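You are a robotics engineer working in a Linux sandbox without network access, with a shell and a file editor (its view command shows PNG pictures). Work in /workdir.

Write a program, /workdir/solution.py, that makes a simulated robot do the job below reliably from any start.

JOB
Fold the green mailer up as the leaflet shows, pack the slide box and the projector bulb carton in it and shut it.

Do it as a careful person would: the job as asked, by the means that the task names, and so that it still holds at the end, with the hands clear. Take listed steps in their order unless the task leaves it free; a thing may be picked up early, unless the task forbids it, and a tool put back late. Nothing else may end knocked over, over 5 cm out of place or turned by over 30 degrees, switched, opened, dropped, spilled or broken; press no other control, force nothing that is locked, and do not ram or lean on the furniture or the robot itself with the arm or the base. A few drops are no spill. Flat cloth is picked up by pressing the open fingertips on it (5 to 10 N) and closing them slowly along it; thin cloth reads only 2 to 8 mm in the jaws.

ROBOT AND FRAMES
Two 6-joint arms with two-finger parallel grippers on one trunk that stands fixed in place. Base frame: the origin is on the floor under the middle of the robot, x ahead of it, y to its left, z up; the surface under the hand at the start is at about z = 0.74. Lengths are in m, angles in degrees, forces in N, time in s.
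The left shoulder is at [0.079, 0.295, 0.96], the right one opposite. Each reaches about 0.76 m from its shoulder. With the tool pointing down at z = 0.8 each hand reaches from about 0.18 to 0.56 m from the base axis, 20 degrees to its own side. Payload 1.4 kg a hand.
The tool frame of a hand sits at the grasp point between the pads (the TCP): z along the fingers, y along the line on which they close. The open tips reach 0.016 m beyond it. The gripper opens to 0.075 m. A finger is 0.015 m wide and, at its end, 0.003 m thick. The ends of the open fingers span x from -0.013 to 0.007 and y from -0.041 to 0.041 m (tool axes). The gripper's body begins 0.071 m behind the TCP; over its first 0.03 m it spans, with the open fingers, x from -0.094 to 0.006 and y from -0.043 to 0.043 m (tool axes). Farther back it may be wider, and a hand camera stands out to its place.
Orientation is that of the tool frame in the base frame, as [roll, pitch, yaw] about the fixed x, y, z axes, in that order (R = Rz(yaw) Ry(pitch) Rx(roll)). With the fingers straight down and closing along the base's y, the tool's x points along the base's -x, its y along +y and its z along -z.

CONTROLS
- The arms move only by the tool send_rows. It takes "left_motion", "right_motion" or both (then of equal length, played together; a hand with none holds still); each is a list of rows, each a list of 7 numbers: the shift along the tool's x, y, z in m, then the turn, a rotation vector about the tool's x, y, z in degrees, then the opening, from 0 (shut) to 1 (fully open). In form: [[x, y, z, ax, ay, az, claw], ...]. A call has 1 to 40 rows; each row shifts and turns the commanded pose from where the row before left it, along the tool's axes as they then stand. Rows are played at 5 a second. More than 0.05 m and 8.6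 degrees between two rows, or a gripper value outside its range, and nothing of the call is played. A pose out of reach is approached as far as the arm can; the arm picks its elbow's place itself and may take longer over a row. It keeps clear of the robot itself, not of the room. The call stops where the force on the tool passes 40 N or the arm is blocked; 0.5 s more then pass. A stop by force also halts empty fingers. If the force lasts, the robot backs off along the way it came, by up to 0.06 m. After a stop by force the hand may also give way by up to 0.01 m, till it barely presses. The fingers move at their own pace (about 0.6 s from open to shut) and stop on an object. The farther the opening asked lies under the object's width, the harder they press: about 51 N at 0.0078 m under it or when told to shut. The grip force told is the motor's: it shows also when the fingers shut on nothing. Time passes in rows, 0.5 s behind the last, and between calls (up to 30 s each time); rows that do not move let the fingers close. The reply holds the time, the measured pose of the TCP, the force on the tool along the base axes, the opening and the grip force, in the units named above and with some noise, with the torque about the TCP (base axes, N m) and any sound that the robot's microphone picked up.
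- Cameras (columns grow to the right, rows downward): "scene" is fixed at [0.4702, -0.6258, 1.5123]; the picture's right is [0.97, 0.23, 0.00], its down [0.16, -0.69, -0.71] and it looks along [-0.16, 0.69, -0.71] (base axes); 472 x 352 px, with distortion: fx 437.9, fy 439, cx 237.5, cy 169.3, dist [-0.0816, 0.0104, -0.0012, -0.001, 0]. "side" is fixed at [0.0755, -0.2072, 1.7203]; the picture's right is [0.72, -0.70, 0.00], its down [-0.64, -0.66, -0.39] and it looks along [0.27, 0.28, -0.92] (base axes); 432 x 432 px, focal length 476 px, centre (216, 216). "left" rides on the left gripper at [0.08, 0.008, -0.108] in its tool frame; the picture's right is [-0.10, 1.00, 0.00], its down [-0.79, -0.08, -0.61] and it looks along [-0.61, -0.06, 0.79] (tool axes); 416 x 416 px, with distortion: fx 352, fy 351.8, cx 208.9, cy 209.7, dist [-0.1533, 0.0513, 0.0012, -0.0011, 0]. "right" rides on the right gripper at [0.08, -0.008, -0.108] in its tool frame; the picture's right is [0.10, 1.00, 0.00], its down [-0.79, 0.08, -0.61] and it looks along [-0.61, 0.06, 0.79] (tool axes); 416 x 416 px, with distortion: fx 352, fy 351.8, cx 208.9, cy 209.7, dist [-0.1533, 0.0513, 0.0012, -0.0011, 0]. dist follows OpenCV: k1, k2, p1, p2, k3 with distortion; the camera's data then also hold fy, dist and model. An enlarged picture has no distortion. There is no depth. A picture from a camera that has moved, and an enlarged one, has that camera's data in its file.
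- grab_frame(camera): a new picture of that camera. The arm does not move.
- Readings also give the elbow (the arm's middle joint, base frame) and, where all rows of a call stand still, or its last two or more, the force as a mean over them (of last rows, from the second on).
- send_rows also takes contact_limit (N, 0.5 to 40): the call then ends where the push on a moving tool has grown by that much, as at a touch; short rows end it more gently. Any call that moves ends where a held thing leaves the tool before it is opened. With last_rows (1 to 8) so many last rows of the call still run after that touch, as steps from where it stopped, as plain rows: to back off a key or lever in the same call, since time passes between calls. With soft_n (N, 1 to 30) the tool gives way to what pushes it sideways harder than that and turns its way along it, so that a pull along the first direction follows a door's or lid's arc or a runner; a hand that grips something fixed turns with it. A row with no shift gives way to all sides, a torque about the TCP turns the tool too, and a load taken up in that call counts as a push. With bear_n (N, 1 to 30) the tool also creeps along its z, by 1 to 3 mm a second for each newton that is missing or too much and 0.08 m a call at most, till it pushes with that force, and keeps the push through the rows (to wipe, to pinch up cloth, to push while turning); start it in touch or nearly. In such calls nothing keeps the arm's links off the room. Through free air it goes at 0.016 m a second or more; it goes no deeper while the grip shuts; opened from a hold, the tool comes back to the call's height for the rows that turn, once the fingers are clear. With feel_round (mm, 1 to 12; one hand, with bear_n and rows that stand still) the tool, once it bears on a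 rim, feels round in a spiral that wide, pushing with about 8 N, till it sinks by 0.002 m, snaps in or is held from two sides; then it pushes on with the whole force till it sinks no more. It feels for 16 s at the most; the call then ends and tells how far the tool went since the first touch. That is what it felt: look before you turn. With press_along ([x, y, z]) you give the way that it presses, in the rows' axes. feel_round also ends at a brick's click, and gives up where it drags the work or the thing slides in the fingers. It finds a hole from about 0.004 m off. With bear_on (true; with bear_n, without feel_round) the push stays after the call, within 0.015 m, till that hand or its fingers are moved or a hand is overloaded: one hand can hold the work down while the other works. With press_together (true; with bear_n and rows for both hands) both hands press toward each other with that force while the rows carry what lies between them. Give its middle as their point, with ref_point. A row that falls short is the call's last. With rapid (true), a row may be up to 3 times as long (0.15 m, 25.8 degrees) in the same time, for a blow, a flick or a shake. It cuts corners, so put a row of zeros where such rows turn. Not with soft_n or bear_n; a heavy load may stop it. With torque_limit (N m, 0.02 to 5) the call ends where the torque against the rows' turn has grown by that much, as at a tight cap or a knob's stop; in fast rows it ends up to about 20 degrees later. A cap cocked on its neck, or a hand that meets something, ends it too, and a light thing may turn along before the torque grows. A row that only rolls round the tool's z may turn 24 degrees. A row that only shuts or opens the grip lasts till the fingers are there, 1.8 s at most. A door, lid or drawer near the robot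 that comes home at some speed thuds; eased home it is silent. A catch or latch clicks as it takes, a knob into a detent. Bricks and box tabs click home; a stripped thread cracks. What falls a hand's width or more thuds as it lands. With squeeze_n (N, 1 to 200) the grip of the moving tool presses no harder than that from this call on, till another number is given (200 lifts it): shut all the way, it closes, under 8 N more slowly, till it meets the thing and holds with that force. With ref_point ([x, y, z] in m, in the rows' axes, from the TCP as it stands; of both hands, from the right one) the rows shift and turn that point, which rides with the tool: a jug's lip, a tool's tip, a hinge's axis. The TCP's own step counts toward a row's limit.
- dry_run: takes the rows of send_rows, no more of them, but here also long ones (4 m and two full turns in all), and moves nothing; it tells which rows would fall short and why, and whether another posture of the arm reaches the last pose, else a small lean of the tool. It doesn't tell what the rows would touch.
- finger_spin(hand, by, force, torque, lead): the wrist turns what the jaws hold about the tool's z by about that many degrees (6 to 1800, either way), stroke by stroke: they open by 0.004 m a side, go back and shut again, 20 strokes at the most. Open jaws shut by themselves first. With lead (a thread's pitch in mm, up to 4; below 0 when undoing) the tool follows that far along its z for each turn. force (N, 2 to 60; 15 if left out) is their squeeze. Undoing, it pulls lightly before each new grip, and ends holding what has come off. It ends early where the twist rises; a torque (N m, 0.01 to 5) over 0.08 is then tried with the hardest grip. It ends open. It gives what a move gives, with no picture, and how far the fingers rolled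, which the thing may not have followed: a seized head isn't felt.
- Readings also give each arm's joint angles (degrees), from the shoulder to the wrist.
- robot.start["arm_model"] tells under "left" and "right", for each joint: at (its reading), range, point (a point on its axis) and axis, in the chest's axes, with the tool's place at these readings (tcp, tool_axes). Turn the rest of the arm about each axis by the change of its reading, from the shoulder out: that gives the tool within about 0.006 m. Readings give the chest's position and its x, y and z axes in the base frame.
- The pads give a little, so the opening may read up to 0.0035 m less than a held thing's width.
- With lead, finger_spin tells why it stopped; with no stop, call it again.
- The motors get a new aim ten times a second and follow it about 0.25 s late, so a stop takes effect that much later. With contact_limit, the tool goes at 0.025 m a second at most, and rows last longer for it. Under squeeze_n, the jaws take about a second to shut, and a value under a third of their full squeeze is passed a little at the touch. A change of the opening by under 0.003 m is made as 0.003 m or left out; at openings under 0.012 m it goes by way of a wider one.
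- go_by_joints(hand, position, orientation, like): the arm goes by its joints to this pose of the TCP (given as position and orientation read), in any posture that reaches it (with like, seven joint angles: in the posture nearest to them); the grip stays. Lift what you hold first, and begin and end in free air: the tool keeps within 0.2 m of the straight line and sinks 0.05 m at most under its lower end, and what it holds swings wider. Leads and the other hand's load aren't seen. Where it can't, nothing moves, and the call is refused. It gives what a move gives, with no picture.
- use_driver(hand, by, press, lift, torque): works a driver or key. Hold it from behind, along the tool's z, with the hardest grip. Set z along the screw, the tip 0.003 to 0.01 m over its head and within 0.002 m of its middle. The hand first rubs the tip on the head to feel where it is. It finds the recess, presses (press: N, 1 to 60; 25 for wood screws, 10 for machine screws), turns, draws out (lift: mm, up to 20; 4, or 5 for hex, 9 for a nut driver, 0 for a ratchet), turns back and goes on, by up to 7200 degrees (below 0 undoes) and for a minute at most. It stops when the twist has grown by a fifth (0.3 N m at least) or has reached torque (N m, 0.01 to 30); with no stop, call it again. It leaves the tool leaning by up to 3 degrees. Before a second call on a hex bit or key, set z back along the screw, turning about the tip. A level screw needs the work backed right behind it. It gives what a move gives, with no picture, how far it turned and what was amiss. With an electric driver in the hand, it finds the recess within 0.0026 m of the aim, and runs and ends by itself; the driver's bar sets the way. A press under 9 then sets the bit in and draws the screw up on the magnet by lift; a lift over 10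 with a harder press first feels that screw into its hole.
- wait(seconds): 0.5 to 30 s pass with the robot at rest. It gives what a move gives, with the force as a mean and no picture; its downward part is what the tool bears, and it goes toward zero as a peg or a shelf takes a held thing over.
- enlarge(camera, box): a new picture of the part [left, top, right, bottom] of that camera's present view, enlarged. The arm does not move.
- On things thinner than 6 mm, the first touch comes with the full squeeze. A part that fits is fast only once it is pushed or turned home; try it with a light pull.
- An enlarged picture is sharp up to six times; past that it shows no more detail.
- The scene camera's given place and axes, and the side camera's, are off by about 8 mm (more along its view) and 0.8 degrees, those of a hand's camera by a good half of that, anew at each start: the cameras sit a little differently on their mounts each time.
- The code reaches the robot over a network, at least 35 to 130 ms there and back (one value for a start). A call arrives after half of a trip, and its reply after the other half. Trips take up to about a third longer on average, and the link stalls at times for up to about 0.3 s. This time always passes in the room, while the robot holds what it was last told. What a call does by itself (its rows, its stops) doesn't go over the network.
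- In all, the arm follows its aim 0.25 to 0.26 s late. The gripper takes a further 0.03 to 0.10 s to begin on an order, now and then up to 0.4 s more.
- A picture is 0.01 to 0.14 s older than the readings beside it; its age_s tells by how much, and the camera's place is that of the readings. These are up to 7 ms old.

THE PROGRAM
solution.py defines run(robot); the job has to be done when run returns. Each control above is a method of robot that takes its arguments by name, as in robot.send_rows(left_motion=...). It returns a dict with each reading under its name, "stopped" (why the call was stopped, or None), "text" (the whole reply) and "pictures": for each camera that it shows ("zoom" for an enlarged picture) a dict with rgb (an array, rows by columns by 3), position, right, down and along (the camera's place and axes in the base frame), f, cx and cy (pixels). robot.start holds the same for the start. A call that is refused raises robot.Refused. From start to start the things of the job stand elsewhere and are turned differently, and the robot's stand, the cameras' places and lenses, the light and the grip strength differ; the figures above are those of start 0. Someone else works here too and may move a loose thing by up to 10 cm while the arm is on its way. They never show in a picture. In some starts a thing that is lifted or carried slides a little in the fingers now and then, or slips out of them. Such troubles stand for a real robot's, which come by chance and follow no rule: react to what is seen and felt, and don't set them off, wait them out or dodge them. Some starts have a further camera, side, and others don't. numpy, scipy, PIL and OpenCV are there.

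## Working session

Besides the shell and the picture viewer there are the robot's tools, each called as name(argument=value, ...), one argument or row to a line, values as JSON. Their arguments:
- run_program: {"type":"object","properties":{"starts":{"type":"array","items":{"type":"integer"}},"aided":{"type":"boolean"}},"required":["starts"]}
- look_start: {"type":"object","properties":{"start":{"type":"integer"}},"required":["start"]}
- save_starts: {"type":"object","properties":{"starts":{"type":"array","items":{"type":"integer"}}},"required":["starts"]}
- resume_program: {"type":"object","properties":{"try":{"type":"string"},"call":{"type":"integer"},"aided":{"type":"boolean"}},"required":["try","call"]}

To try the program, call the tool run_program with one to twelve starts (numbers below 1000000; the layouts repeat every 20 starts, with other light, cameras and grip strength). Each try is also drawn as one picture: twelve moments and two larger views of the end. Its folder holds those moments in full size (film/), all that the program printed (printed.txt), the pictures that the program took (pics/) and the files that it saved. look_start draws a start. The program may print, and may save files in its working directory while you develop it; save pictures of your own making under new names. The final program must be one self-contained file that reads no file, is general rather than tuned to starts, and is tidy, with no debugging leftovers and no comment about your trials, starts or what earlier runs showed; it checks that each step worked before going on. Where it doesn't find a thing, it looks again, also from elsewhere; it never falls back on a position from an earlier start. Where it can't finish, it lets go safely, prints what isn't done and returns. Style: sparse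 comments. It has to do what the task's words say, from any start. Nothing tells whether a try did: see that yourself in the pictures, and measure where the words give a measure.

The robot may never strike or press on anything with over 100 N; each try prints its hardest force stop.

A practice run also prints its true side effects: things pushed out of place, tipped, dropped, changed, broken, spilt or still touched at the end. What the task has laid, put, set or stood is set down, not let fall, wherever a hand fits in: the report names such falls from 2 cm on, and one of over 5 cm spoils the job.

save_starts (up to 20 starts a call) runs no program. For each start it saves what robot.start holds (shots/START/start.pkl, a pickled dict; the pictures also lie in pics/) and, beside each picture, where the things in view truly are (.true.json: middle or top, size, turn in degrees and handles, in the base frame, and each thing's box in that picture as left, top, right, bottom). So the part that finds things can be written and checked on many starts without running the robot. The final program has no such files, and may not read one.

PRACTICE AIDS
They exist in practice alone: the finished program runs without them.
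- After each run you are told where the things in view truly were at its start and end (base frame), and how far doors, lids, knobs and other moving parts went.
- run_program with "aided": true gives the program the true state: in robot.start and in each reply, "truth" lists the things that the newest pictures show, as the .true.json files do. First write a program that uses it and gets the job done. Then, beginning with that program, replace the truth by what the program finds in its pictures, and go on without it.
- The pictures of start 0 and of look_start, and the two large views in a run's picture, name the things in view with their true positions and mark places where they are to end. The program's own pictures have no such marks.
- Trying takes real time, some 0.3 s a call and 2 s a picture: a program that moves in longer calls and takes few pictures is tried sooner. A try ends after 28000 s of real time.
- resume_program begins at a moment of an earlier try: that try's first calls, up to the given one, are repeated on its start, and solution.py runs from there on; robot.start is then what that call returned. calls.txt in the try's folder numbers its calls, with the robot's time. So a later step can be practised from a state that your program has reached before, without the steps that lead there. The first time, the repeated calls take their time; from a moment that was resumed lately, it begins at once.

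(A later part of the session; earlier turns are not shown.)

```bash
cd /workdir; cat src/job.py
```

```text
def pad(gap):
    """The inner corner of the outer finger's tip, as a point of a left hand."""
    return np.array([0, gap / 2, 0.016])


def behind(end, degrees, r, v, off):
    """The point off mm outside the back wall (end 1) or the front wall (end -1), r from its crease."""
    c, s = np.cos(np.radians(degrees)), np.sin(np.radians(degrees))
    return np.array([end * (51.7 + r * c + off * s), v, r * s - off * c])


def fold_force(end, degrees, r, rest=0.0, down=0.0):
    """What it takes to hold a wall there, plus a share of that toward the crease."""
    a = np.radians(degrees)
    force = 4.7 * np.clip(degrees - rest, 0, 0.45 * degrees + 3) / r
    return force * np.array([-end * (np.sin(a) + down * np.cos(a)), 0, np.cos(a) - down * np.sin(a)])


def slack(goal):
    goal.push = np.zeros(3)
    return goal


class Job:
    def __init__(self, robot):
        self.robot, self.arms = robot, Arms(robot)
        self.frame = np.eye(4)
        self.angle = dict.fromkeys(CREASES, 0.0)

    def goal(self, side, T, gap=None, push=(0, 0, 0), tip=TIP):
        """A goal given for the left hand in the mailer's frame; the right hand takes its mirror image."""
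        flip = np.array([1, 1 if side == "left" else -1, 1])
        return Goal(self.frame @ sided(side, T), gap, self.frame[:3, :3] @ (flip * push), flip * tip)

    def point(self, side, p, R, gap=None, push=(0, 0, 0), tip=TIP):
        return self.goal(side, placed(p, R, tip), gap, push, tip)

    def where(self, side, tip=TIP):
        """Where a point of the hand is, in mm and as a left hand would have it."""
        return 1000 * at(sided(side, inv(self.frame) @ self.arms[side].true()), tip)

    def move(self, side, *goals, **options):
        self.arms.go({side: list(goals)}, **options)

    def press(self, side, force=18):
        """Bears down where the hand is, as hard as its soft wrist allows."""
        a = self.arms[side]
        give = np.degrees(np.abs(a.torques(a.aim_q, np.r_[Z, np.cross(a.aim[:3, :3] @ TIP, Z)])[1] / STIFF)).max()
        self.move(side, Goal(push=-Z * min(force, 10 / give)))

    def hold(self, side, u, v, R, gap=0.06):
        self.move(side, self.point(side, (u, v, 40), R, gap), self.point(side, (u, v, 14), R), step=0.025)
        self.move(side, self.point(side, (u, v, 2), R), step=0.004)
        self.press(side)
        self.held = (side, self.arms[side].true(), self.frame, self.arms[side].push[:3])

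    def carried(self):
        """The mailer's frame, as it has given with the hand that holds it."""
        side, was, frame, _ = self.held
        now = self.arms[side].true()
        shift = (at(now, TIP) - at(was, TIP)) * [1, 1, 0]
        return pose(shift) @ about(at(was, TIP), Z, swing(was[:3, 1], now[:3, 1], Z)) @ frame

    def against(self, side, goals, **options):
        """Moves one hand while the holding hand takes up its push."""
        holder, was, _, bear = self.held
        braces = []
        for g in goals:
            level = g.push * [1, 1, 0]
            braces.append(Goal(push=bear - 0.7 * level, twist=-0.7 * np.cross(at(g.T, g.tip) - at(was, TIP), level)[2]))
        self.arms.go({side: goals, holder: braces}, **options)

    def fold(self, side, name, finger, first):
        """Bends a wall as far over as it goes, so that it springs back to about upright."""
        for asked in (156, 166, 172):
            self.against(side, [finger(a) for a in np.linspace(first, asked, 2 + int((asked - first) / 8))])
            full()
            log(f'fold {asked:.0f}', side)
            self.arms.wait(15)
            first = 65
            self.against(side, [slack(finger(a)) for a in np.linspace(asked, first, 5)[1:]])
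            self.see()
            log('rest', side)
            if self.angle[name] > 77:
                return
        raise Trouble(f"the {name} wall does not stay up")

    def rise(self, side, height=0.05):
        a = self.arms[side]
        self.move(side, Goal(a.aim, push=np.zeros(3)), Goal(pose(Z * height) @ a.aim))

    def drag(self, side, target, u=-10):
        """Slides the mailer under two fingertips, which creep ahead of it on the way."""
        a, R = self.arms[side], lean(18, 0, X)
        for _ in range(6):
            miss, askew = target[:3, 3] - self.frame[:3, 3], swing(self.frame[:3, 0], target[:3, 0], Z)
            log(f'drag {f3(miss)} {askew:.1f}')
            if np.linalg.norm(miss) < 0.007 and abs(askew) < 2.5:
                return
            self.travel(side, self.point(side, (u, 0, 14), R).T, 0.06, 0.79)
            self.move(side, self.point(side, (u, 0, 2), R), Goal(push=-9 * Z), step=0.004)
            self.move(side, Goal(push=4 * unit(miss) - 9 * Z), Goal(pose(0.35 * miss + 0.002 * unit(miss)) @ target @ inv(self.frame) @ a.aim), step=0.012, turn=3)
            self.move(side, Goal(pose((at(a.true(), TIP) - at(a.aim, TIP)) * [1, 1, 0]) @ a.aim, push=-5 * Z))
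            self.rise(side, 0.03)
            self.see()
        raise Trouble("the mailer does not slide into place")

    def pry(self, side, u, v, inward, degrees, margin=5, out=0):
        """Lifts a flat flap. One fingertip stands beyond its crease, the other pad grips its edge, and the hand rocks over."""
        way = -1 if inward @ X > 0.5 else 1
        axis, upright = np.cross(Z, inward), rot(X, -out) @ axes(-Z, -way * inward)
        R, toe = rot(axis, -3) @ upright, pad(way * FULL)
        start = np.array([u, v, out / 9 - 1.5]) - margin * inward
        foot = start + 75 * inward + 3 * Z
        self.move(side, self.point(side, start + 40 * Z, R, FULL, tip=toe), self.point(side, start + 10 * Z, R, tip=toe))
        self.move(side, self.point(side, start, R, tip=toe), self.point(side, start + 55 * inward + 2.5 * Z, R, push=-(25 - out / 4) * Z, tip=pad(-way * 0.035)), step=0.004)
        log('pry0', side)

        def rocked(a):
            return self.point(side, foot, rot(axis, a) @ upright, 0.045, -(22 - out / 5) * Z, pad(-way * (FULL - margin / 1000)))

        self.move(side, Goal(gap=0.045), rocked(1), turn=0.5, squeeze_n=8)
        log('pry1', side)
        self.move(side, rocked(4), rocked(degrees), turn=7, rest=8, squeeze_n=14)
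        peek((u, v if side == "left" else -v, 20), 0.1)
        log('pry2', side)
        self.move(side, Goal(gap=self.arms[side].opening + 0.005, push=np.zeros(3)), Goal(pose(0.03 * Z) @ self.arms[side].aim), squeeze_n=200)
        self.see()
        log('pry3', side)

    def reaches(self, side, *poses):
        return all(self.arms[side].kin.solve(pose(Z * lift) @ T)[1] > 4 for T in poses for lift in (0, 0.07))

    def grasp(self, side, places, steep=False):
        return next((G for G in grasps(steep) if self.reaches(side, *(T @ G for T in places))), None)

    def travel(self, side, T, gap=None, height=0.86):
        """Goes up, across and down to T."""
        a = self.arms[side]
        way = [pose(Z * max(0, height - P[2, 3])) @ P for P in (a.aim, T)]
        self.move(side, *[Goal(P, gap) for P in way if a.kin.solve(P)[1] > 0], Goal(T, gap))

    def pick(self, side, name, G):
        T, width = self.item[name] @ G, SIZE[name][1]
        self.travel(side, pose(0.04 * Z) @ T, min(FULL, width + 0.022))
        self.move(side, Goal(T), step=0.01)
        self.move(side, Goal(gap=0), rest=7, squeeze_n=15)
        log('picked', side)
        if abs(self.arms[side].opening - width) > 0.006:
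            raise Trouble(f"the {name} is not in the hand")

    def put(self, side, name, T):
        self.move(side, Goal(pose(0.012 * Z) @ T), step=0.02)
        self.move(side, Goal(T, push=-2 * Z), step=0.004)
        log('put', side)
        self.move(side, Goal(gap=SIZE[name][1] + 0.005, push=np.zeros(3)), rest=2, squeeze_n=200)

    def clear(self, needed, wanted):
        """Takes the items off the ground that is needed, and if it can off the ground that is wanted later."""
        for name in self.item:
            side = "left" if self.item[name][1, 3] > 0 else "right"
            if Ground(needed).around(footprint(name, self.item[name])) > 0.01 and self.grasp(side, [self.item[name]], True) is not None:
                continue
            others = [footprint(n, T, 0.02) for n, T in self.item.items() if n != name]
            options = ((spot, self.grasp(side, [self.item[name], spot]))
                       for ground in (Ground(needed + wanted + others), Ground(needed + others))
                       for place in spots(side) if ground.around(footprint(name, place)) > 0.014
                       for spot in (place, place @ pose(R=rot(Z, 180))))
            spot, G = next((o for o in options if o[1] is not None), (None, None))
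            if spot is None:
                raise Trouble(f"there is no place for the {name}")
            self.pick(side, name, G)
            self.travel(side, pose(0.04 * Z) @ spot @ G, height=0.83)
            self.put(side, name, spot @ G)
            self.move(side, Goal(pose(0.07 * Z) @ spot @ G))
            self.item[name] = spot

    def survey(self):
        for s in SIDES:
            self.arms[s].offset = np.array(CAL[18][s])
            self.arms[s].resync()
        self.frame = true_frame()
        self.item = {n: pose([*t["centre"][:2], TABLE], rot(Z, t["yaw"])) for n in SIZE for t in RB.truth if t["name"].endswith(n)}

    def see(self):
        full()
        self.frame = true_frame()
        self.angle.update(true_angles())

    def square(self):
        self.clear(sweep(self.frame, HOME), ELBOW_ROOM)
        self.clear(sweep(self.frame, HOME) + ELBOW_ROOM, [])
        self.drag("right", HOME)

    def pry_back(self):
        self.move("right", self.point("right", (0, 200, 100), lean(20, 0, X)))
        self.pry("left", 113, 107, -X, 48, 4)

    def raise_back(self):
        gap = 0.06
        tip = pad(gap)

        def finger(a, v=66):
            return self.point("left", behind(1, a, 55, v, 2), aimed(81, 5, np.clip(a - 42, 0, 62)), gap, fold_force(1, a, 55, 15), tip)

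        self.move("left", self.point("left", (70, 165, 70), aimed(30, 25), gap, tip=tip), self.point("left", (105, 150, 25), aimed(72, 5), tip=tip))
        self.hold("right", -24, 62, lean(42, 0, X), 0.05)
        self.move("left", *[self.point("left", p, aimed(t, 5), tip=tip) for p, t in (((105, 135, 6), 72), ((105, 105, 10), 76), ((105, 66, 15), 80))], step=0.008)
        self.against("left", [finger(a) for a in np.linspace(25, 120, 13)])
        self.arms.wait(8)
        full()
        log('raised', 'left')
        self.against("left", [slack(g) for g in (finger(80), finger(65), finger(50), finger(50, 150))])
        self.rise("right", 0.03)
        self.move("left", self.point("left", (20, 230, 120), lean(30, 0, X)))
        self.see()
        log('out', 'left')

    def over_back(self):
        def finger(a, v=64, off=6):
            R = aimed(*(np.interp(a, (50, 57, 70, 90, 110, 140), k) for k in ((79, 78, 69, 65, 52, 45), (-10, -15, -23, -27, -37, -46), (0, -3, -14, -3, -4, 0))))
            return self.point("left", behind(1, a, 52, v, off), R, 0, fold_force(1, a, 52, 55, np.interp(a, (70, 90), (0, 0.3))))

        self.hold("right", -10, 155, lean(42, 0, X), 0.07)
        self.see()
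        first = max(46, self.angle["back"])
        self.move("left", self.point("left", (85, 180, 50), aimed(70, -5), 0), finger(first, 150, 11), finger(first, 64, 8), step=0.02)
        log('in', 'left')
        self.fold("left", "back", finger, first + 4)
        self.move("left", self.point("left", (90, 160, 70), aimed(55, -10)), self.point("left", (0, 230, 120), lean(20, 0, X)))
        self.rise("right", 0.06)

    def shift(self):
        self.drag("right", WORK, -20)
        self.move("right", self.point("right", (-10, 170, 80), lean(40, 0, X)))

    def pry_front(self):
        self.pry("left", -116.3, 66, X, 33, 4)
        self.pry("left", -115, 66, X, 33, 4)

    def fold_front(self):
        def finger(a, back=0):
            flank = np.radians(max(a, 76))
            p = behind(-1, a, 64.6, -45, 5 + back) + 12 * np.array([np.cos(flank), 0, -np.sin(flank)])
            force = fold_force(-1, a, 55, 10, np.interp(a, (10, 50, 80), (1.5, 0.7, 0.3)))
            return self.point("left", np.maximum(p, (-200, -100, 4)), lean(10, np.interp(a, (50, 150), (30, 20)), X), 0, force)

        self.hold("right", -10, 170, lean(42, 0, X), 0.07)
        self.travel("left", pose(-0.012 * X) @ finger(self.angle["front"]).T, 0, 0.83)
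        peek((-60, 0, 30), 0.15)
        log('front', 'left')
        self.against("left", [finger(a) for a in range(int(self.angle["front"]), 60, 6)])
        peek((-60, 0, 30), 0.15)
        log('front', 'left')
        self.fold("left", "front", finger, 60)
        self.rise("left", 0.06)
        self.see()
        log('out', 'left')

    def ear(self, side, wall):
        """Turns an ear in and presses it against its wall, so that it springs back to about square.
        Only the fingertip touches it, low down, as the wall would give otherwise."""
        end, name = (1 if wall == "back" else -1), f"left {wall} ear"
        tilts, yaws = ((-5, -5, 0, 19), (45, 55, 75, 75)) if wall == "back" else ((12, 12, 3, -10), (70,) * 4)

        def finger(a, shift=(0, 0, 0)):
            T = panel_poses(np.eye(4), {wall: 78, name: a})[name]
            tilt, yaw = (np.interp(a, (0, 45, 100, 160), k) for k in (tilts, yaws))
            p = np.maximum(1000 * at(T, mm(end * 69, 112, -6)), (-99, 0, 15)) + shift
            force = np.interp(a, (-10, 10, 50, 80, 170), (0, 3, 3, 1.8, 1.8))
            return self.point(side, p, rot(X, -37) @ rot(Y, -tilt) @ rot(Z, yaw) @ lean(0), 0, force * T[:3, 2])

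        self.move(side, finger(-25, (0, 75, 80)), finger(-25, (10 * end, 45, 15)))
        self.move(side, finger(-25, (10 * end, 0, 0)), finger(-20), step=0.015)
        for asked in (175,):
            self.against(side, [finger(a) for a in np.linspace(-10, asked, 21)])
            RB.grab_frame(camera=other(side))
            log('ear', side)
            self.arms.wait(2)
            self.against(side, [slack(finger(a)) for a in np.linspace(asked, 70, 12)[1:]] + [slack(finger(65, (0, 65, 85)))])
            self.see()
            log('rest')

    def ears(self, side):
        """The other hand stands in the box, where its fingers also keep the walls from passing upright."""
        holder, R = other(side), lean(15, 0, X)
        self.move(side, self.point(side, (-30, 210, 120), lean(30)))
        self.rise(holder, max(0, 0.84 - self.arms[holder].aim[2, 3]))
        self.move(holder, self.point(holder, (-5, 120, 100), R, 0.05), self.point(holder, (0, 45, 90), R))
        self.hold(holder, 0, 45, R, FULL)
        self.see()
        log('braced')
        self.ear(side, "back")
        self.ear(side, "front")

    def left_ears(self):
        self.ears("left")

    def right_ears(self):
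        self.rise("right", 0.09)
        self.ears("right")

    def pinch_front(self, side):
        """Takes the front wall between the pads and holds it upright."""
< truncated lines 307-323 >
...57, 70, 85), k) for k in ((79, 78, 69, 66), (-10, -12, -12, -12))))
            return self.point(side, behind(1, a, 48, v, off), R, 0, (-f, 0, 0))

        clear, first = self.point(side, (0, 160, 90), lean(42, 24), 0), min(78, self.angle["back"] - 2)
        self.move(side, clear, finger(first, 150, 12), finger(first, 66, 10), step=0.02)
        self.move(side, finger(90, f=2), step=0.004, rest=4)
        self.move(side, finger(76, 66, 6), step=0.004)
        self.move(side, finger(76, 150, 12), clear, step=0.02)
        self.see()
        log('propped', side)

    def raise_flap(self, side):
        """The holder tips the mailer, so that a finger gets under the side flap. It stands the flap up and bends it over the ears."""
        holder = other(side)
        level, sign = self.arms[holder].aim, 1 if side == "left" else -1

        def arc(centre, a, r, force, out=42, near=24):
            c, s = np.cos(np.radians(a)), np.sin(np.radians(a))
            return self.point(side, (-30, centre[0] + r * c, centre[1] + r * s), lean(out, near), 0, (0, -s * force, c * force))

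        def lifting(a, r):
            return arc((83.3, 0), a, r, np.interp(a, (3, 25), (0, 1.1)), np.interp(a, (20, 70), (54, 42)), np.interp(a, (10, 50), (10, 24)))

        self.move(side, self.point(side, (-30, 238, 70), lean(54, 10), 0))
        tipped = about(at(self.frame, mm(0, -sign * 83.3, 0)), self.frame[:3, 0], 6.5 * sign) @ level
        self.arms.go({holder: Goal(tipped, push=-Z), side: lifting(2.5, 150)}, step=0.015, turn=2, rest=2)
        self.see()
        log('tipped', side)
        self.move(side, lifting(3, 123), step=0.01)
        self.arms.go({holder: Goal(level, push=self.held[3]), side: lifting(5, 121)}, step=0.008, turn=2)
        self.see()
        log('under', side)
        self.against(side, [lifting(a, 118) for a in range(15, 90, 10)])
        self.see()
        log('stood', side)
        for a in range(90, 166, 15):
            self.against(side, [arc((83.3, 65), a, 51, 2)])
            print(sideang(side), end=' | ')
        self.see()
        log('raised', side)

    def sweep_in(self, side):
        """The other hand takes the flap over and sweeps the inner wall down, with the first one behind the outer wall."""
        sweeper = other(side)
        self.move(sweeper, Goal(gap=0.03, push=0 * Z), rest=2, squeeze_n=200)
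        self.rise(sweeper, 0.075)
        self.move(sweeper, self.point(sweeper, (-20, 10, 120), lean(20, 23), 0), self.point(sweeper, (-3, -27, 105), lean(20, 23)))
        self.move(sweeper, self.point(sweeper, (-3, -25, 68), lean(20, 23), 0, (0, 0, -2)), step=0.01)
        print(sideang(side))
        R = lean(42, 24)
        self.move(side, self.point(side, (-30, 55, 100), R), self.point(side, (-10, 108, 85), R), self.point(side, (-10, 96, 45), R), step=0.02)
        self.see()
        log('handed', side)
        for v, z, out, push, back in ((-26, 40, 25, (0, -2), 0), (-45, 18, 30, (-1, -1), 1), (-64, 11, 38, (-3, -1), 3)):
            self.arms.go({sweeper: self.point(sweeper, (-10, v, z), lean(out, 23), 0, (0, *push)), side: self.point(side, (-10, 88, 40), R, 0, (0, -back, 0))}, step=0.012)
            print(sideang(side), f3(self.where(sweeper), 1), f3(self.where(side), 1), end=' | ')

    def clamp(self, side):
        """The two hands squeeze the walls onto the ears. The one inside then draws its wall down and plants itself on the base."""
        sweeper, R = other(side), lean(42, 24)
        for z, push, back in ((11, (-6, 0), 6), (11, (-10, 0), 10), (11, (-12, 0), 12), (5, (-8, -6), 8), (5, (-4, -10), 2)):
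            self.arms.go({sweeper: self.point(sweeper, (-10, -72, z), lean(40, 24), 0, (0, *push)), side: self.point(side, (-10, 88, 22), R, 0, (0, -back, 0))}, step=0.012, rest=2)
            print(sideang(side), f3(self.where(sweeper), 1), f3(self.where(side), 1), end=' | ')
        self.move(side, Goal(push=0 * Z), self.point(side, (-10, 115, 70), R))
        self.see()
        log('held', side)

    def presser(self, side, z, out=10, push=(0, 0), v=78):
        return self.point(side, (-12, v, z), lean(out, 24), 0.004, (0, *push))

    def seat(self, side):
        """Presses on the top strip while the other hand keeps the tab over its slot."""
        sweeper, clicks = other(side), self.arms.clicks
        self.move(side, self.presser(side, 110, 20, v=130), self.presser(side, 85))
        self.move(side, self.presser(side, 71), self.presser(side, 69, 10, (0, -6)), step=0.005, rest=2)
        for f, b, z, d in ((6, 4, 5, 4), (10, 5, 10, 0), (14, 5, 12, 0), (18, 5, 12, 0), (18, 1, 12, 0)):
            self.arms.go({sweeper: self.point(sweeper, (-8, -73, z), lean(40, 23), 0, (0, -b, -d)), side: self.presser(side, 69, 10, (-0.5 * b, -f))}, rest=4)
            print(f, b, sideang(side), true_angles().get('back'), f3(self.where(side), 1), f3(self.where(sweeper), 1))
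            if self.arms.clicks > clicks:
                break
        self.arms.go({sweeper: self.point(sweeper, (-10, -72, 5), lean(40, 24), 0, (0, -2, -10)), side: self.presser(side, 69, 10, (0, -6))})
        self.move(side, self.presser(side, 70), self.presser(side, 90), self.presser(side, 110, 20, v=130))
        self.see()

    def latch(self, side):
        sweeper, clicks = other(side), self.arms.clicks
        for _ in range(3):
            self.clamp(side)
            if self.arms.clicks == clicks:
                if self.angle["back"] < 87:
                    self.prop_back(side)
                self.seat(side)
            if self.arms.clicks > clicks:
                break
            self.move(side, self.point(side, (-10, 110, 70), lean(42, 24), 0), self.point(side, (-10, 90, 22), lean(42, 24)), step=0.015)
        else:
            raise Trouble(f"the {side} tab does not click into its slot")
        self.move(sweeper, self.point(sweeper, (-10, -72, 5), lean(40, 24), 0, (0, 0, -6)), self.point(sweeper, (-10, -62, 16), lean(40, 23)))
        self.move(sweeper, self.point(sweeper, (-10, -10, 80), lean(35, 23)), self.point(sweeper, (-10, 50, 110), lean(25, 23)), self.point(sweeper, (-20, 150, 120), lean(25, 20)))
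        self.see()
        log('latched')
        self.move(side, self.presser(side, 110, 20, v=110), self.presser(side, 85, 0))
        self.move(side, self.presser(side, 70, 0), self.presser(side, 67, 0, (0, -18)), step=0.005, rest=3)
        print(sideang(side))
        self.rise(side, 0.05)
        self.move(side, self.point(side, (-20, 150, 120), lean(25, 20)))
        self.see()
        log('pressed', side)

    def upright(self):
        self.rise("left", 0.09)
        self.pinch_front("left")
        self.prop_back("right")

    def raised(self):
        self.raise_flap("right")

    def rolled(self):
        self.sweep_in("right")

    def seat_right(self):
        self.latch("right")

    def raised_left(self):
        self.pinch_front("right")
        self.raise_flap("left")

    def rolled_left(self):
        self.sweep_in("left")

    def seat_left(self):
        self.latch("left")

    def stow(self, name, floor):
        """Sets an item down in the box, with the hand tipped back a little to stay off the lid."""
        side = "left" if self.item[name][1, 3] > self.frame[1, 3] else "right"
        sign, width = (1 if side == "left" else -1), SIZE[name][1]

        def spot(yaw, u=5, v=0, z=0):
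            return self.frame @ pose(mm(u, sign * v, z + 3) + floor * Z, rot(Y, -7) @ rot(Z, yaw))

        yaw, G = next(((yaw, G) for G in grasps(True) for yaw in (90, -90) if self.reaches(side, self.item[name] @ G, spot(yaw) @ G)), (0, None))
        if G is None:
            raise Trouble(f"the {name} is out of reach")
        self.move(other(side), self.point(other(side), (-30, 230, 130), lean(15, 10)))
        self.pick(side, name, G)
        over = 80 - 1000 * floor
        self.travel(side, spot(yaw, -30, 220, over) @ G, height=0.8)
        self.move(side, Goal(spot(yaw, -30, 30, over) @ G), Goal(spot(yaw, -12, 0, over) @ G), Goal(spot(yaw, -10, 0, over - 25) @ G), step=0.02)
        self.see()
        self.move(side, Goal(spot(yaw, 3, 0, 10) @ G), step=0.012)
        self.move(side, Goal(spot(yaw) @ G, push=-2 * Z), step=0.004, rest=2)
        self.see()
        log('put', side)
        self.move(side, Goal(gap=self.arms[side].opening + 0.006, push=np.zeros(3)), rest=3, squeeze_n=200)
        self.move(side, Goal(spot(yaw, 2, 0, 15) @ G), step=0.005)
        self.move(side, Goal(spot(yaw, -10, 0, over - 20) @ G), Goal(spot(yaw, -25, 0, over + 10) @ G), Goal(spot(yaw, -30, 200, over + 20) @ G), step=0.02)
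        self.see()
        log('stowed', side)
        print([(t['name'], f3(at(inv(self.frame), t['centre'])), t['yaw'], t['tilt']) for t in RB.truth if t['name'].endswith(name)])

    def pack(self):
        self.item = {n: pose([*t["centre"][:2], TABLE], rot(Z, t["yaw"])) for n in SIZE for t in self.look_items() if t["name"].endswith(n)}
        self.stow("slide box", HALF)
        self.stow("bulb carton", HALF + SIZE["slide box"][2])

    def look_items(self):
        self.see()
        return RB.truth

    def carry(self, side, target):
        """Slides the box, held by its front wall, to the target."""
        a = self.arms[side]
        self.move(side, Goal(push=1 * unit(target[:3, 3] - self.frame[:3, 3]) - Z), Goal(target @ inv(self.frame) @ a.true()), step=0.012, turn=3, rest=2)
        self.press(side, 6)
        self.see()
        self.held = (side, a.true(), self.frame, a.push[:3])

    def let_go(self, side, back=0.07, tilt=12):
        a = self.arms[side]
        self.move(side, Goal(gap=0.02, push=0 * Z), rest=2, squeeze_n=200)
        self.move(side, Goal(about(at(a.aim, TIP), self.frame[:3, 1], -tilt) @ a.aim), Goal(about(at(a.aim, TIP), self.frame[:3, 1], -tilt) @ a.aim @ pose(-back * Z)))

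    def pinch_lid(self, side):
        R = aimed(55, 0, -90)
        self.move(side, self.point(side, (-10, 190, 170), aimed(40, 10, -45), 0.03), *[self.point(side, (53, 48, 125) - d * R[:, 2], R) for d in (100, 0)])
        self.move(side, Goal(gap=0), rest=6, squeeze_n=50)
        self.press(side, 5)
        self.held = (side, self.arms[side].true(), self.frame, self.arms[side].push[:3])
        self.see()
        log('lid pinched', side)

    def overfold(self, side, name, spot, table, asked, force):
        """Bends a flap of the lid far over with a fingertip at that spot of the blank, so that it springs back to about square."""
        def finger(a, shift=(0, 0, 0)):
            T = panel_poses(np.eye(4), {"back": 89.5, name: a})[name]
            R = aimed(*(np.interp(a, (0, 30, 90, 120, 150, 170), k) for k in table))
            return self.point(side, 1000 * at(T, mm(*spot, -5)) + shift, R, 0, np.interp(a, (-10, 10), (0, force)) * T[:3, 2])

        self.move(side, finger(-15, (-50, 150, 30)), finger(-15, (0, 100, 20)), finger(-15))
        self.against(side, [finger(a) for a in np.linspace(-10, asked, asked // 9)])
        self.see()
        log('over', side)
        self.arms.wait(2)
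        self.against(side, [slack(finger(a)) for a in np.linspace(asked, 0.4 * asked, 11)[1:]] + [slack(finger(0.37 * asked, (-10, 110, 30)))])
        self.see()
        log('rest')

    def wing(self, side):
        self.overfold(side, "left wing", (116.7 + 40, 72 + 40), ((58, 58, 58, 58, 62, 64), (-12, -7, 14, 24, 42, 54), (-5, -15, 0, 0, 0, 0)), 175, 2.8)

    def station(self):
        self.pinch_front("right")
        self.carry("right", pose([0.375, -0.01, TABLE + HALF]))
        self.let_go("right")

    def tuck(self):
        self.pinch_lid("right")
        self.overfold("left", "tuck", (216.5 + 46, 5), ((50, 50, 45, 42, 40, 40), (-8, -4, 14, 35, 58, 70), (0, 0, 20, 60, 120, 150)), 102, 4.4)

    def wing1(self):
        self.wing("left")
        self.let_go("right", 0.1, 0)

    def wing2(self):
        self.pinch_front("left")
        self.wing("right")
        self.carry("left", pose([0.36, -0.01, TABLE + HALF]))
        self.let_go("left")

    def fork(self, side, lid, bend, b, push=(0, 0), off=0.0, up=0.0, tilt=0.0):
        """One fingertip lies on the tuck, b mm from its crease, and the other on the lid."""
        P = panel_poses(np.eye(4), {"back": 89.5, "lid": lid, "tuck": bend})
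        q, R = 1000 * at(P["tuck"], mm(216.5 + b, 8, -1.5)), rot(Y, tilt) @ lean(np.interp(lid, (15, 60), (28, 12)), 0, X)
        gap = (off + 1.5 + (q - 1000 * at(P["lid"], mm(216.5, 0, 0))) @ P["lid"][:3, 2]) / -(R[:, 1] @ P["lid"][:3, 2]) / 1000
        return self.point(side, q + up * Z, R, gap, (push[0], 0, -push[1]), pad(-gap))

    def shut(self):
        side = "left"
        self.move("right", self.point("right", (-10, 190, 110), aimed(55, 0, -90)))
        self.move(side, self.point(side, (-70, 70, 190), lean(28, 0, X)), self.fork(side, 0, 65, 34, off=8, up=20))
        self.move(side, self.fork(side, 0, 80, 32, (0, 2), 8, tilt=8), self.fork(side, 0, 100, 30, (0.5, 4.5), 6, tilt=8), self.fork(side, 0, 102, 30, (0, 5), tilt=8), step=0.005)
        self.see()
        log('fork', side)
        for part in (((8, 102, 30, (0, 5), 0, 0, 5), (15, 102, 30, (0.5, 5))), ((22, 102, 30, (1, 5)), (30, 102, 32, (1.3, 4.5))), ((38, 102, 34, (1.4, 4.5)), (45, 105, 36, (1.6, 4.5))),
                     ((50, 116, 37, (1.8, 5)),), ((56, 116, 37, (1.8, 5.5)), (63, 114, 36, (1.8, 5.5)))):
            self.move(side, *[self.fork(side, *k) for k in part], step=0.006, rest=1)
            self.see()
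            log(f'lid {part[-1][:2]}', side)

    def shut2(self):
        side = "left"

        def thumb(lid, s, force, gap=FULL):
            T = panel_poses(np.eye(4), {"back": 89.5, "lid": lid})["lid"]
            return self.point(side, 1000 * at(T, mm(116.7 + s, 8, -1.5)), lean(12, 0, X), gap, force * T[:3, 2], pad(gap))

        self.move(side, thumb(64, 38, 4), step=0.006, rest=2)
        self.see()
        log('loose', side)
        self.move(side, thumb(70, 55, 3), thumb(80, 65, 3), thumb(91, 70, 8), step=0.006, rest=2)
        self.see()
        log(f'lid', side)
        self.move(side, thumb(90, 70, 1), thumb(80, 70, 0), step=0.001)
        self.rise(side, 0.06)
        self.see()
        log('free', side)
        self.move(side, thumb(80, 70, 0), thumb(91, 70, 8), step=0.006)
        self.arms.wait(30)
        self.arms.wait(30)
        self.move(side, thumb(90, 70, 1), thumb(80, 70, 0), step=0.001)
        self.rise(side, 0.06)
        self.see()
        log('later', side)

    STAGES = "survey square pry_back raise_back over_back shift pry_front fold_front left_ears right_ears upright raised rolled seat_right raised_left rolled_left seat_left pack station tuck wing1 wing2 shut shut2".split()


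def run(robot):
    done = begin(robot, Job)
    stages = Job.STAGES[Job.STAGES.index(done) + 1:] if done else Job.STAGES
    try:
        for name in stages:
            getattr(JOB, name)()
            save(name)
    except Trouble as e:
        print("TROUBLE", e)
        peek()
        log('end')
```

```bash
cd /workdir; sed -n 303,326p src/job.py; cat src/base.py src/model.py src/arms.py src/tools.py
```

```text
        self.ears("right")

    def pinch_front(self, side):
        """Takes the front wall between the pads and holds it upright."""
        def grip(a, up=0, gap=None, push=0, back=0):
            R = rot(Y, a - 90 - back) @ lean(24, 0, X)
            return self.point(side, behind(-1, a, 44, 48, 0) - up * R[:, 2], R, gap, (0, 0, -push))

        first = self.angle["front"]
        back = np.clip(first - 72, 0, 17)
        self.move(side, grip(first, 65, 0.04, back=back), grip(first, back=back), grip(first, back=back / 6))
        self.move(side, Goal(gap=0), rest=6, squeeze_n=30)
        log('pinched', side)
        self.move(side, grip(first, push=4), grip(89, push=8), turn=4)
        self.held = (side, self.arms[side].true(), self.frame, self.arms[side].push[:3])
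        self.see()
        log('upright', side)

    def prop_back(self, side):
        def finger(a, v=66, off=4, f=0):
            R = aimed(*(np.interp(a, (50, 57, 70, 85), k) for k in ((79, 78, 69, 66), (-10, -12, -12, -12))))
            return self.point(side, behind(1, a, 48, v, off), R, 0, (-f, 0, 0))

        clear, first = self.point(side, (0, 160, 90), lean(42, 24), 0), min(78, self.angle["back"] - 2)
import re
import time

import cv2
import numpy as np
from scipy.optimize import least_squares
from scipy.spatial.transform import Rotation as Rot

X, Y, Z = np.eye(3)
SIDES = ("left", "right")


def unit(v):
    v = np.asarray(v, float)
    return v / np.sqrt(v @ v)


def rot(axis, deg):
    x, y, z = unit(axis)
    K, a = np.array([[0, -z, y], [z, 0, -x], [-y, x, 0]]), np.radians(deg)
    return np.eye(3) + np.sin(a) * K + (1 - np.cos(a)) * K @ K


def pose(p=(0, 0, 0), R=np.eye(3)):
    T = np.eye(4)
    T[:3, :3], T[:3, 3] = R, p
    return T


def inv(T):
    return pose(-T[:3, :3].T @ T[:3, 3], T[:3, :3].T)


def at(T, p):
    return np.asarray(p, float) @ T[:3, :3].T + T[:3, 3]


def about(point, axis, deg):
    R = rot(axis, deg)
    return pose(point - R @ np.asarray(point, float), R)


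def turn_of(R):
    return Rot.from_matrix(R).as_rotvec(degrees=True)


def axes(z, y):
    """Tool orientation with the fingers along z, closing as nearly along y as they can."""
    z = unit(z)
    x = unit(np.cross(y, z))
    return np.column_stack([x, np.cross(z, x), z])


def blend(A, B, s):
    R = A[:3, :3] @ Rot.from_rotvec(s * turn_of(A[:3, :3].T @ B[:3, :3]), degrees=True).as_matrix()
    return pose(A[:3, 3] + s * (B[:3, 3] - A[:3, 3]), R)


def swing(a, b, axis):
    """The angle about axis that takes a toward b."""
    return np.degrees(np.arctan2(np.cross(a, b) @ axis, a @ b - (a @ axis) * (b @ axis)))


class Kin:
    """One arm's kinematics in the base frame."""

    def __init__(self, model, chest):
        use = [0, 1, 3, 4, 5, 6]
        self.q0 = np.array(model["at"])[use]
        self.lo, self.hi = np.array(model["range"])[use].T
        self.point = p = np.array(model["point"])[use] + chest
        self.axis = a = np.array([unit(model["axis"][i]) for i in use])
        self.tool = pose(np.add(model["tcp"], chest), Rot.from_matrix(np.array(model["tool_axes"]).T).as_matrix())
        self.wrist = p[5] + (p[4] - p[5]) @ a[5] * a[5]

    def chain(self, q):
        """The tool's pose, and each joint's place and axis."""
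        R, t, points, spins = np.eye(3), np.zeros(3), [], []
        for a, p, d in zip(self.axis, self.point, q - self.q0):
            points.append(R @ p + t)
            spins.append(R @ a)
            J = rot(a, d)
            R, t = R @ J, t + R @ (p - J @ p)
        return pose(t, R) @ self.tool, np.array(points), np.array(spins)

    def solve(self, T):
        """Joint angles for the pose T, and the degrees to spare at the tightest joint (below 0: out of reach)."""
        p, a, w = self.point, self.axis, self.wrist
        D = T @ inv(self.tool)
        pan = swing(w - p[0], at(D, w) - p[0], a[0])
        D = about(p[0], a[0], -pan) @ D
        roll = D[:3, :3] @ a[5]
        bend = np.degrees(np.arccos(np.clip(roll @ a[1], -1, 1)) - np.arccos(a[5] @ a[1])) * np.sign(np.cross(a[1], a[5]) @ a[4])
        pitch = swing(rot(a[4], bend) @ a[5], roll, a[1])
        spin = swing(a[4], (rot(a[1], pitch) @ rot(a[4], bend)).T @ D[:3, :3] @ a[4], a[5])
        upper, fore = p[2] - p[1], p[3] - p[2]
        span = at(D, w) - rot(a[1], pitch) @ (w - p[3]) - p[1]
        cosine = (span @ span - upper @ upper - fore @ fore) / (2 * np.linalg.norm(upper) * np.linalg.norm(fore))
        elbow = np.degrees(np.arccos(np.clip(cosine, -1, 1))) - swing(upper, fore, a[1])
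        lift = swing(upper + rot(a[1], elbow) @ fore, span, a[1])
        q = (self.q0 + [pan, lift, elbow, pitch - lift - elbow, bend, spin] + 180) % 360 - 180
        return q, min((q - self.lo).min(), (self.hi - q).min(), 200 * (0.99 - cosine))


def mm(*v):
    return np.array(v, float) / 1000


HALF = 0.0015


def blank():
    """The mailer's panels as name: (parent, hinge point, hinge axis, outline). Its x points to the lid, its y to the left."""
    def both(*half):
        return mm(*half, *[(u, -v) for u, v in half[::-1]])

    panels = {
        "base": (None, None, None, both((-51.7, 83.3), (51.7, 83.3))),
        "front": ("base", mm(-51.7, 0, 0), Y, both((-106.3, 0.1), (-109.2, 7.1), (-116.3, 10), (-116.3, 80), (-51.7, 80))),
        "back": ("base", mm(51.7, 0, 0), -Y, both((51.7, 80), (116.7, 80))),
        "lid": ("back", mm(116.7, 0, 0), -Y, both((116.7, 72), (216.5, 72))),
        "tuck": ("lid", mm(216.5, 0, 0), -Y, both((216.5, 67.5), (254.6, 67.5), (264.6, 64.8), (271.9, 57.5), (274.6, 47.5))),
    }
    ear = [(54.8, 80), (54.8, 123.6), (58.5, 127.2), (98.7, 127.2), (113, 101.7), (113.5, 80)]
    wing = [(119.5, 72), (122, 84.3), (126.8, 96.5), (134, 106.6), (145.4, 116.7), (161.6, 128), (190, 128), (208.5, 72)]
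    for side, s in (("left", 1), ("right", -1)):
        for name, parent, hinge, outline in (
                ("front ear", "front", 80, [(-u, v) for u, v in ear]),
                ("back ear", "back", 80, ear),
                ("wing", "lid", 72, wing),
                ("outer", "base", 83.3, [(-53, 83.3), (-53, 148.3), (53, 148.3), (53, 83.3)]),
                ("top", side + " outer", 148.3, [(-48.8, 148.3), (-48.7, 155.3), (48.7, 155.3), (48.8, 148.3)]),
                ("inner", side + " top", 155.3, [(-48.7, 155.3), (-46, 218.3), (46, 218.3), (48.7, 155.3)])):
            panels[side + " " + name] = (parent, mm(0, s * hinge, 0), s * X, mm(*outline) * [1, s])
    return panels


PANELS = blank()
CREASES = list(PANELS)[1:]


def panel_poses(frame, angle):
    out = {"base": frame}
    for name in CREASES:
        parent, point, axis, _ = PANELS[name]
        out[name] = out[parent] @ about(point, axis, angle[name]) if angle.get(name) else out[parent]
    return out


STIFF = np.array([80.0, 80, 80, 10, 10, 10])
FLEX = np.array([0, 0.01, 0.16, 0.33, 0, 0])
SLACK = np.array([0.13, 0.36, 0.16, 0.2, 0.23, 0.17])
FULL = 0.075
TIP = mm(0, 0, 16)


class Trouble(Exception):
    pass


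class Arm:
    """One arm: turns true poses into commands, and readings into true poses."""

    def __init__(self, side, start):
        self.side = side
        self.kin = Kin(start["arm_model"][side], np.array(start["chest position"]))
        self.offset, self.mount = np.zeros(6), np.eye(4)
        self.update(start)
        self.gap, self.cmd, self.adrift = self.opening, self.read, False
        self.resync()

    def resync(self):
        self.push, self.way = np.zeros((2, 6))
        self.aim = self.true()
        self.aim_q = self.kin.solve(self.aim)[0]

    def update(self, reply):
        s = self.side
        self.read = pose(reply[s + "_position"], Rot.from_euler("xyz", reply[s + "_orientation"], degrees=True).as_matrix())
        self.q = self.kin.solve(self.read)[0]
        self.force = np.array(reply.get(s + "_mean force", reply[s + "_contact_force"]))
        self.opening = reply[s + "_finger_gap"]

    def torques(self, q, push):
        """Joint torques from the arm's weight, and from a push: a force and a torque at the TCP."""
        F, p, a = self.kin.chain(q)
        centres = np.array([p[0], (p[1] + p[2]) / 2, (p[2] + p[3]) / 2, p[4], p[5], at(F, [-0.04, 0, -0.08])])
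        weights = 9.81 * np.array([0, 1.2, 1.0, 0.5, 0.4, 0.7])
        moment = np.cumsum((weights[:, None] * centres)[::-1], 0)[::-1] - np.cumsum(weights[::-1])[::-1, None] * p
        return (a * np.cross(moment, -Z)).sum(1), np.cross(a, F[:3, 3] - p) @ push[:3] + a @ push[3:]

    def true_q(self):
        return self.q + self.offset + FLEX * np.subtract(*self.torques(self.q, self.push))

    def true(self):
        return self.kin.chain(self.true_q())[0]

    def order(self, T, gap, push, tip):
        """The command that takes the tool to the true pose T, where it pushes with that force. At the end of its reach it leans about its tip."""
        for leaned in range(16):
            q, spare = self.kin.solve(T)
            way = np.clip(self.way + (q - self.aim_q) / 0.08, -1, 1)
            weight, load = self.torques(q, push)
            cmd = self.kin.chain(q - self.offset - FLEX * (weight - load) + np.degrees(load / STIFF) + SLACK * way)[0]
            if spare > -3 and self.kin.solve(cmd)[1] > 1.5:
                break
            T = about(at(T, tip), np.cross(T[:3, 2], (at(T, -10 * TIP) - self.kin.point[0]) * [1, 1, 0]), 1) @ T
        else:
            raise Trouble(f"the {self.side} hand cannot reach {T[:3, 3].round(3)} ({q.round()})")
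        if leaned: print(f'~{leaned}', end=' ')
        self.aim, self.aim_q, self.way, self.gap, self.push = T, q, way, gap, push
        return cmd, float(np.clip(gap / FULL, 0, 1))

    def relative(self, orders):
        rows = []
        for cmd, claw in orders:
            D, self.cmd = inv(self.cmd) @ cmd, cmd
            rows.append([*map(float, D[:3, 3]), *map(float, turn_of(D[:3, :3])), claw])
        return rows


class Goal:
    """A tool pose, an opening and a push; what is None stays. The tool's point tip goes there in a line, and bears the push."""

    def __init__(self, T=None, gap=None, push=None, tip=TIP, twist=0.0):
        self.T, self.gap, self.push, self.tip, self.twist = T, gap, push, tip, twist


class Arms:
    def __init__(self, robot):
        self.robot, self.now, self.clicks = robot, robot.start, 0
        self.arm = {s: Arm(s, robot.start) for s in SIDES}

    def __getitem__(self, side):
        return self.arm[side]

    def take(self, reply):
        self.now = reply
        self.clicks += "click" in reply["text"]
        for a in self.arm.values():
            a.update(reply)

    def wait(self, seconds):
        self.take(self.robot.wait(seconds=seconds))

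    def go(self, paths, step=0.03, turn=7.5, rest=0, **options):
        """Moves the hands through their lists of goals, in step with each other."""
        paths = {s: p if isinstance(p, list) else [p] for s, p in paths.items()}
        rows = {s: [] for s in paths}
        for k in range(max(map(len, paths.values()))):
            legs, n = {}, 1
            for s, path in paths.items():
                a, g = self[s], path[k] if k < len(path) else Goal()
                A, B = a.aim @ pose(g.tip), (a.aim if g.T is None else g.T) @ pose(g.tip)
                push = a.push if g.push is None else np.r_[g.push, np.cross(B[:3, :3] @ g.tip, g.push) + g.twist * Z]
                legs[s] = (A, B, g.tip, np.r_[a.gap, a.push], np.r_[a.gap if g.gap is None else g.gap, push])
                n = max(n, np.linalg.norm(B[:3, 3] - A[:3, 3]) / step, np.linalg.norm(turn_of(A[:3, :3].T @ B[:3, :3])) / turn,
                        np.linalg.norm(push - a.push) / 5)
            for f in np.linspace(0, 1, int(np.ceil(n - 1e-6)) + 1)[1:]:
                for s, (A, B, tip, old, new) in legs.items():
                    mix = old + f * (new - old)
                    rows[s].append(self[s].order(blend(A, B, f) @ pose(-tip), mix[0], mix[1:], tip))
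        self.play({s: r + r[-1:] * rest for s, r in rows.items()}, **options)

    def play(self, orders, carrying=False, **options):
        """Sends the commands. Card that slips from between the fingers ends a call, which then goes on unless something is carried."""
        done = 0
        while done < len(next(iter(orders.values()))):
            rows = {s + "_motion": self[s].relative(o[done:done + 40]) for s, o in orders.items()}
            long = any(np.linalg.norm(r[:3]) > 0.049 or np.linalg.norm(r[3:6]) > 8.5 for rs in rows.values() for r in rs)
            self.take(self.robot.send_rows(**rows, **options, **({"rapid": True} if long else {})))
            why = self.now["stopped"] or next((line for line in self.now["text"].split("\n") if "short" in line), None)
            if not why:
                done += 40
                continue
            print('STOP', why)
            row = re.search(r"row (\d+)", why)
            done += int(row[1]) if row else 40
            for s in orders:
                self[s].cmd, self[s].adrift = self[s].read, True
            if carrying or "held thing" not in why:
                for s in orders:
                    self[s].resync()
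                raise Trouble(f"a move ended early: {why}")


MIRROR = np.diag([1.0, -1, 1, 1])


def other(side):
    return SIDES[1 - SIDES.index(side)]


def lean(out, near=0.0, closing=Y):
    """A left hand's orientation: from upright its wrist leans to the left by out and toward the robot by near."""
    return axes(-(rot(X, -out) @ rot(Y, -near) @ Z), closing)


def placed(p, R, tip=TIP):
    """The tool pose that has its point tip at p, which is in mm."""
    return pose(mm(*p) - R @ tip, R)


def sided(side, T):
    return T if side == "left" else MIRROR @ T @ MIRROR


def aimed(tilt, bearing=0.0, roll=0.0):
    """A left hand's orientation: the wrist is tilted from upright toward the left, and from there by bearing toward the robot.
    With no roll the fingers close in the plane of the tilt; a roll of 90 has the camera under the hand."""
    return rot(Z, bearing) @ rot(X, -tilt) @ rot(Z, -roll) @ np.diag([-1.0, 1, -1])
```

```bash
cd /workdir; cat src/room.py src/cam0.py src/devkit.py; cat b.sh show.sh exp.py
```

```text
TABLE = 0.74
SIZE = {"slide box": mm(100, 54, 19), "bulb carton": mm(85, 40, 19)}
HOME, WORK = (pose([x, -0.01, TABLE + HALF]) for x in (0.30, 0.40))
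PARK = {"left": pose([0.47, 0.295, TABLE]), "right": pose([0.51, -0.23, TABLE], rot(Z, 90))}


def rectangle(T, low, high):
    return at(T, [(low[0], low[1], 0), (high[0], low[1], 0), (high[0], high[1], 0), (low[0], high[1], 0)])


def footprint(name, T, fingers=0.0):
    half = SIZE[name] / 2 + fingers * Y
    return rectangle(T, -half, half)


def sweep(A, B):
    """The ground that the flat mailer covers on its way from A to B."""
    return [at(blend(A, B, s), np.pad(p[3], ((0, 0), (0, 1)))) for s in np.linspace(0, 1, 12) for p in PANELS.values()]


ELBOW_ROOM = sweep(HOME, HOME) + [rectangle(HOME, mm(-130, -235), mm(165, 235)), rectangle(HOME, mm(60, 0), mm(230, 250))]


class Ground:
    """How far places on the table are from a set of outlines."""

    CELL, CORNER = 0.004, np.array([0, -0.7])

    def __init__(self, outlines):
        free = np.ones((350, 250), np.uint8)
        for outline in outlines:
            cv2.fillPoly(free, [self.cells(outline)], 0)
        self.room = self.CELL * cv2.distanceTransform(free, cv2.DIST_L2, 5)

    def cells(self, points):
        return np.clip((points[:, :2] - self.CORNER) / self.CELL + 0.5, 0, (249, 349)).astype(np.int32)

    def around(self, outline):
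        edge = np.linspace(outline, np.roll(outline, 1, 0), 12).reshape(-1, 3)
        return self.room[tuple(self.cells(edge).T[::-1])].min()


def grasps(steep=False):
    """Tool poses in an item's frame, the best first."""
    leans = ((0, 0), (12, 0)) if steep else ((12, 0), (0, 0), (25, 0), (-15, 0), (35, 0), (-30, 0), (12, 10), (12, -10), (30, 10), (30, -10), (-30, 10), (-30, -10))
    return [placed((0, 0, 9 + abs(pitch) / 10), rot(Z, yaw) @ rot(Y, -pitch) @ rot(X, roll) @ lean(0)) for pitch, roll in leans for yaw in (0, 180)]


def spots(side):
    """Places to put an item down, the best first."""
    best = PARK[side]
    all_ = [pose([x, y, TABLE], rot(Z, yaw)) for x in np.arange(0.325, 0.53, 0.015) for y in np.arange(-0.28, 0.3, 0.0125) for yaw in (0, 90)]
    return [best] + sorted(all_, key=lambda T: np.linalg.norm(T[:3, 3] - best[:3, 3]))


def project(cam, P):
    d = np.asarray(P, float) - cam["position"]
    z = d @ cam["along"]
    x, y = d @ cam["right"] / z, d @ cam["down"] / z
    if "dist" in cam:
        k1, k2, p1, p2, k3 = cam["dist"]
        r2 = x * x + y * y
        g = 1 + r2 * (k1 + r2 * (k2 + r2 * k3))
        x, y = x * g + 2 * p1 * x * y + p2 * (r2 + 2 * x * x), y * g + p1 * (r2 + 2 * y * y) + 2 * p2 * x * y
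    return np.stack([cam["cx"] + cam["f"] * x, cam["cy"] + cam.get("fy", cam["f"]) * y], -1)


def zoom(robot, name, P, half):
    cam = robot.start["pictures"].get(name) or CAMS[name]
    u, v = project(cam, P)
    r = cam["f"] * half / ((np.asarray(P) - cam["position"]) @ cam["along"])
    h, w = cam["rgb"].shape[:2]
    return robot.enlarge(camera=name, box=[int(max(0, u - r)), int(max(0, v - r)), int(min(w, u + r)), int(min(h, v + r))])


import pickle, glob, os
CAL = {18: {'left': [0.81, 0.56, -1.57, 1.56, 4.57, -1.37], 'right': [1.22, -0.5, -0.09, -1.26, 1.27, -0.28]},
       15: {'left': [-0.53, -0.36, -0.32, -1.53, -0.05, -1.85], 'right': [-0.09, -0.51, 0.12, -3.15, -1.98, -2.06]}}


class Counted:
    def __init__(self, robot, n=0):
        self.robot, self.n, self.start, self.Refused, self.truth, self.time = robot, n, robot.start, robot.Refused, robot.start.get('truth', []), robot.start['time']

    def __getattr__(self, name):
        def call(**k):
            self.n += 1
            r = getattr(self.robot, name)(**k)
            self.truth, self.time = r.get('truth', self.truth), r.get('time', self.time)
            if name in ('grab_frame', 'enlarge') and 'heard' in r['text']: print('HEARD in', name, r['text'][-80:])
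            return r
        return call


def nick(n):
    n = n.replace("green mailer", "").replace("wall", "").replace("flap", "").strip()
    return "".join(w[0].upper() if w in ("left", "right") else w[:2] for w in n.split())


def true_frame():
    for t in RB.truth:
        if t["name"] == "green mailer":
            return pose([*t["centre"][:2], 0.7415], rot(Z, (t["yaw"] + 180) % 180 - 90))


def angles():
    s = " ".join(f"{nick(t['name'])}={t['now']:.0f}" for t in sorted(RB.truth, key=lambda t: t["name"]) if "now" in t and t["name"].startswith("green") and abs(t["now"]) > 0.6)
    m = [t for t in RB.truth if t["name"] == "green mailer"]
    return s + (f" | {m[0]['centre']} y{(m[0]['yaw']+180)%180-90:.0f} t{m[0]['tilt']}" if m else "")


def f3(v, k=1000):
    return "[" + " ".join(f"{x*k:.0f}" for x in v) + "]"


def log(tag, s=None):
    if s is None:
        return print(tag, angles())
    a, Mi = JOB.arms[s], inv(JOB.frame)
    print(tag, s[0], f3(at(Mi @ a.aim, TIP)), 'e', f3(at(Mi @ a.true(), TIP) - at(Mi @ a.aim, TIP)), f3(Mi[:3, :3] @ turn_of(a.true()[:3, :3] @ a.aim[:3, :3].T), 1),
          f'g{a.opening*1000:.1f}', angles())


def peek(p=(0, 0, 40), h=.2, cam='scene'):
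    c = CAMS[cam]
    P = at(JOB.frame, np.array(p) / 1000)
    u, v = project(c, P)
    r = c["f"] * h / ((P - c["position"]) @ c["along"])
    H, W = c["rgb"].shape[:2]
    return RB.enlarge(camera=cam, box=[int(max(0, u - r)), int(max(0, v - r)), int(min(W, u + r)), int(min(H, v + r))])


def true_angles():
    out = {}
    for t in RB.truth:
        if "now" in t and t["name"].startswith("green mailer "):
            n = t["name"][13:].replace(" wall top", " top").replace(" wall", "").replace("lid wing", "wing").replace(" flap", "").replace("lid tuck", "tuck")
            out[n] = t["now"]
    return out


def full(cams=('side', 'left', 'right')):
    T, P = {}, {}
    for c in cams:
        P[c] = RB.grab_frame(camera=c)['pictures'][c]
        T.update({t['name']: t for t in RB.truth})
    P['zoom'] = peek((20, 0, 50), 0.25)['pictures']['zoom']
    T.update({t['name']: t for t in RB.truth})
    RB.truth = list(T.values())
    pickle.dump((P, RB.truth, {s: (JOB.arms[s].read, JOB.arms[s].q, JOB.arms[s].push, JOB.arms[s].true(), JOB.arms[s].opening) for s in SIDES}), open(f'view_{RB.n:03d}.pkl', 'wb'))


def save(name):
    arms = JOB.arms
    arms.wait(0.5)
    robot, now, jr = arms.robot, arms.now, JOB.robot
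    arms.robot = JOB.robot = arms.now = None
    pickle.dump((RB.n, RB.time, name, CAMS, {k: v for k, v in JOB.__dict__.items() if k != 'arms'},
                 {s: {k: v for k, v in arms[s].__dict__.items() if k != 'kin'} for s in SIDES}, MODEL), open(f'ck_{name}.pkl', 'wb'))
    arms.robot, arms.now, JOB.robot = robot, now, jr
    print(f'== {name} done at call {RB.n}, t={RB.time:.0f}')


def begin(robot, cls):
    """Returns the name of the last stage that is done."""
    global RB, JOB, CAMS, MODEL
    done = None
    if robot.start['time'] > 0:
        cks = [pickle.load(open(f, 'rb')) for f in sorted(glob.glob('/workdir/runs/*/ck_*.pkl'), reverse=True)[:150]]
        best = min(cks, key=lambda ck: abs(ck[1] - robot.start['time']) + 300 * sum(np.abs(ck[5][s]['read'][:3, 3] - robot.start[s + '_position']).max() for s in SIDES))
        print('resuming', best[2], best[0], best[1] - robot.start['time'])
        n, _, done, CAMS, job, arms, MODEL = best
        robot.start['arm_model'] = MODEL
        RB = Counted(robot, n)
        JOB = cls(RB)
        JOB.__dict__.update({k: v for k, v in job.items() if k != 'robot'})
        for s in SIDES:
            JOB.arms[s].__dict__.update(arms[s])
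            JOB.arms[s].push = np.r_[JOB.arms[s].push, 0, 0, 0][:6]
    else:
        RB, CAMS, MODEL = Counted(robot), robot.start['pictures'], robot.start['arm_model']
        JOB = cls(RB)
    return done


def said():
    return [l for l in JOB.arms.now["text"].split("\n") if not l.startswith(("left_", "right_", "time", "chest")) and 'joints allow' not in l]


def sideang(side):
    s = said()
    RB.grab_frame(camera='side')
    A = true_angles()
    if f'{side} top' not in A:
        RB.grab_frame(camera=side)
        A.update(true_angles())
    return ' '.join(str(A.get(f'{side} {n}', -99)) for n in ('outer', 'top', 'inner')) + (str(s) if s else '')
cat src/base.py src/model.py src/arms.py src/tools.py src/room.py src/cam0.py src/devkit.py src/job.py exp.py > solution.py
#!/bin/bash
# show.sh cols size n : montage of last n pics of last run
d=$(ls -d runs/* | tail -1); date +%T
python3 mont.py v/a.png $1 $2 $(ls $d/pics/*.png | tail -$3)
```

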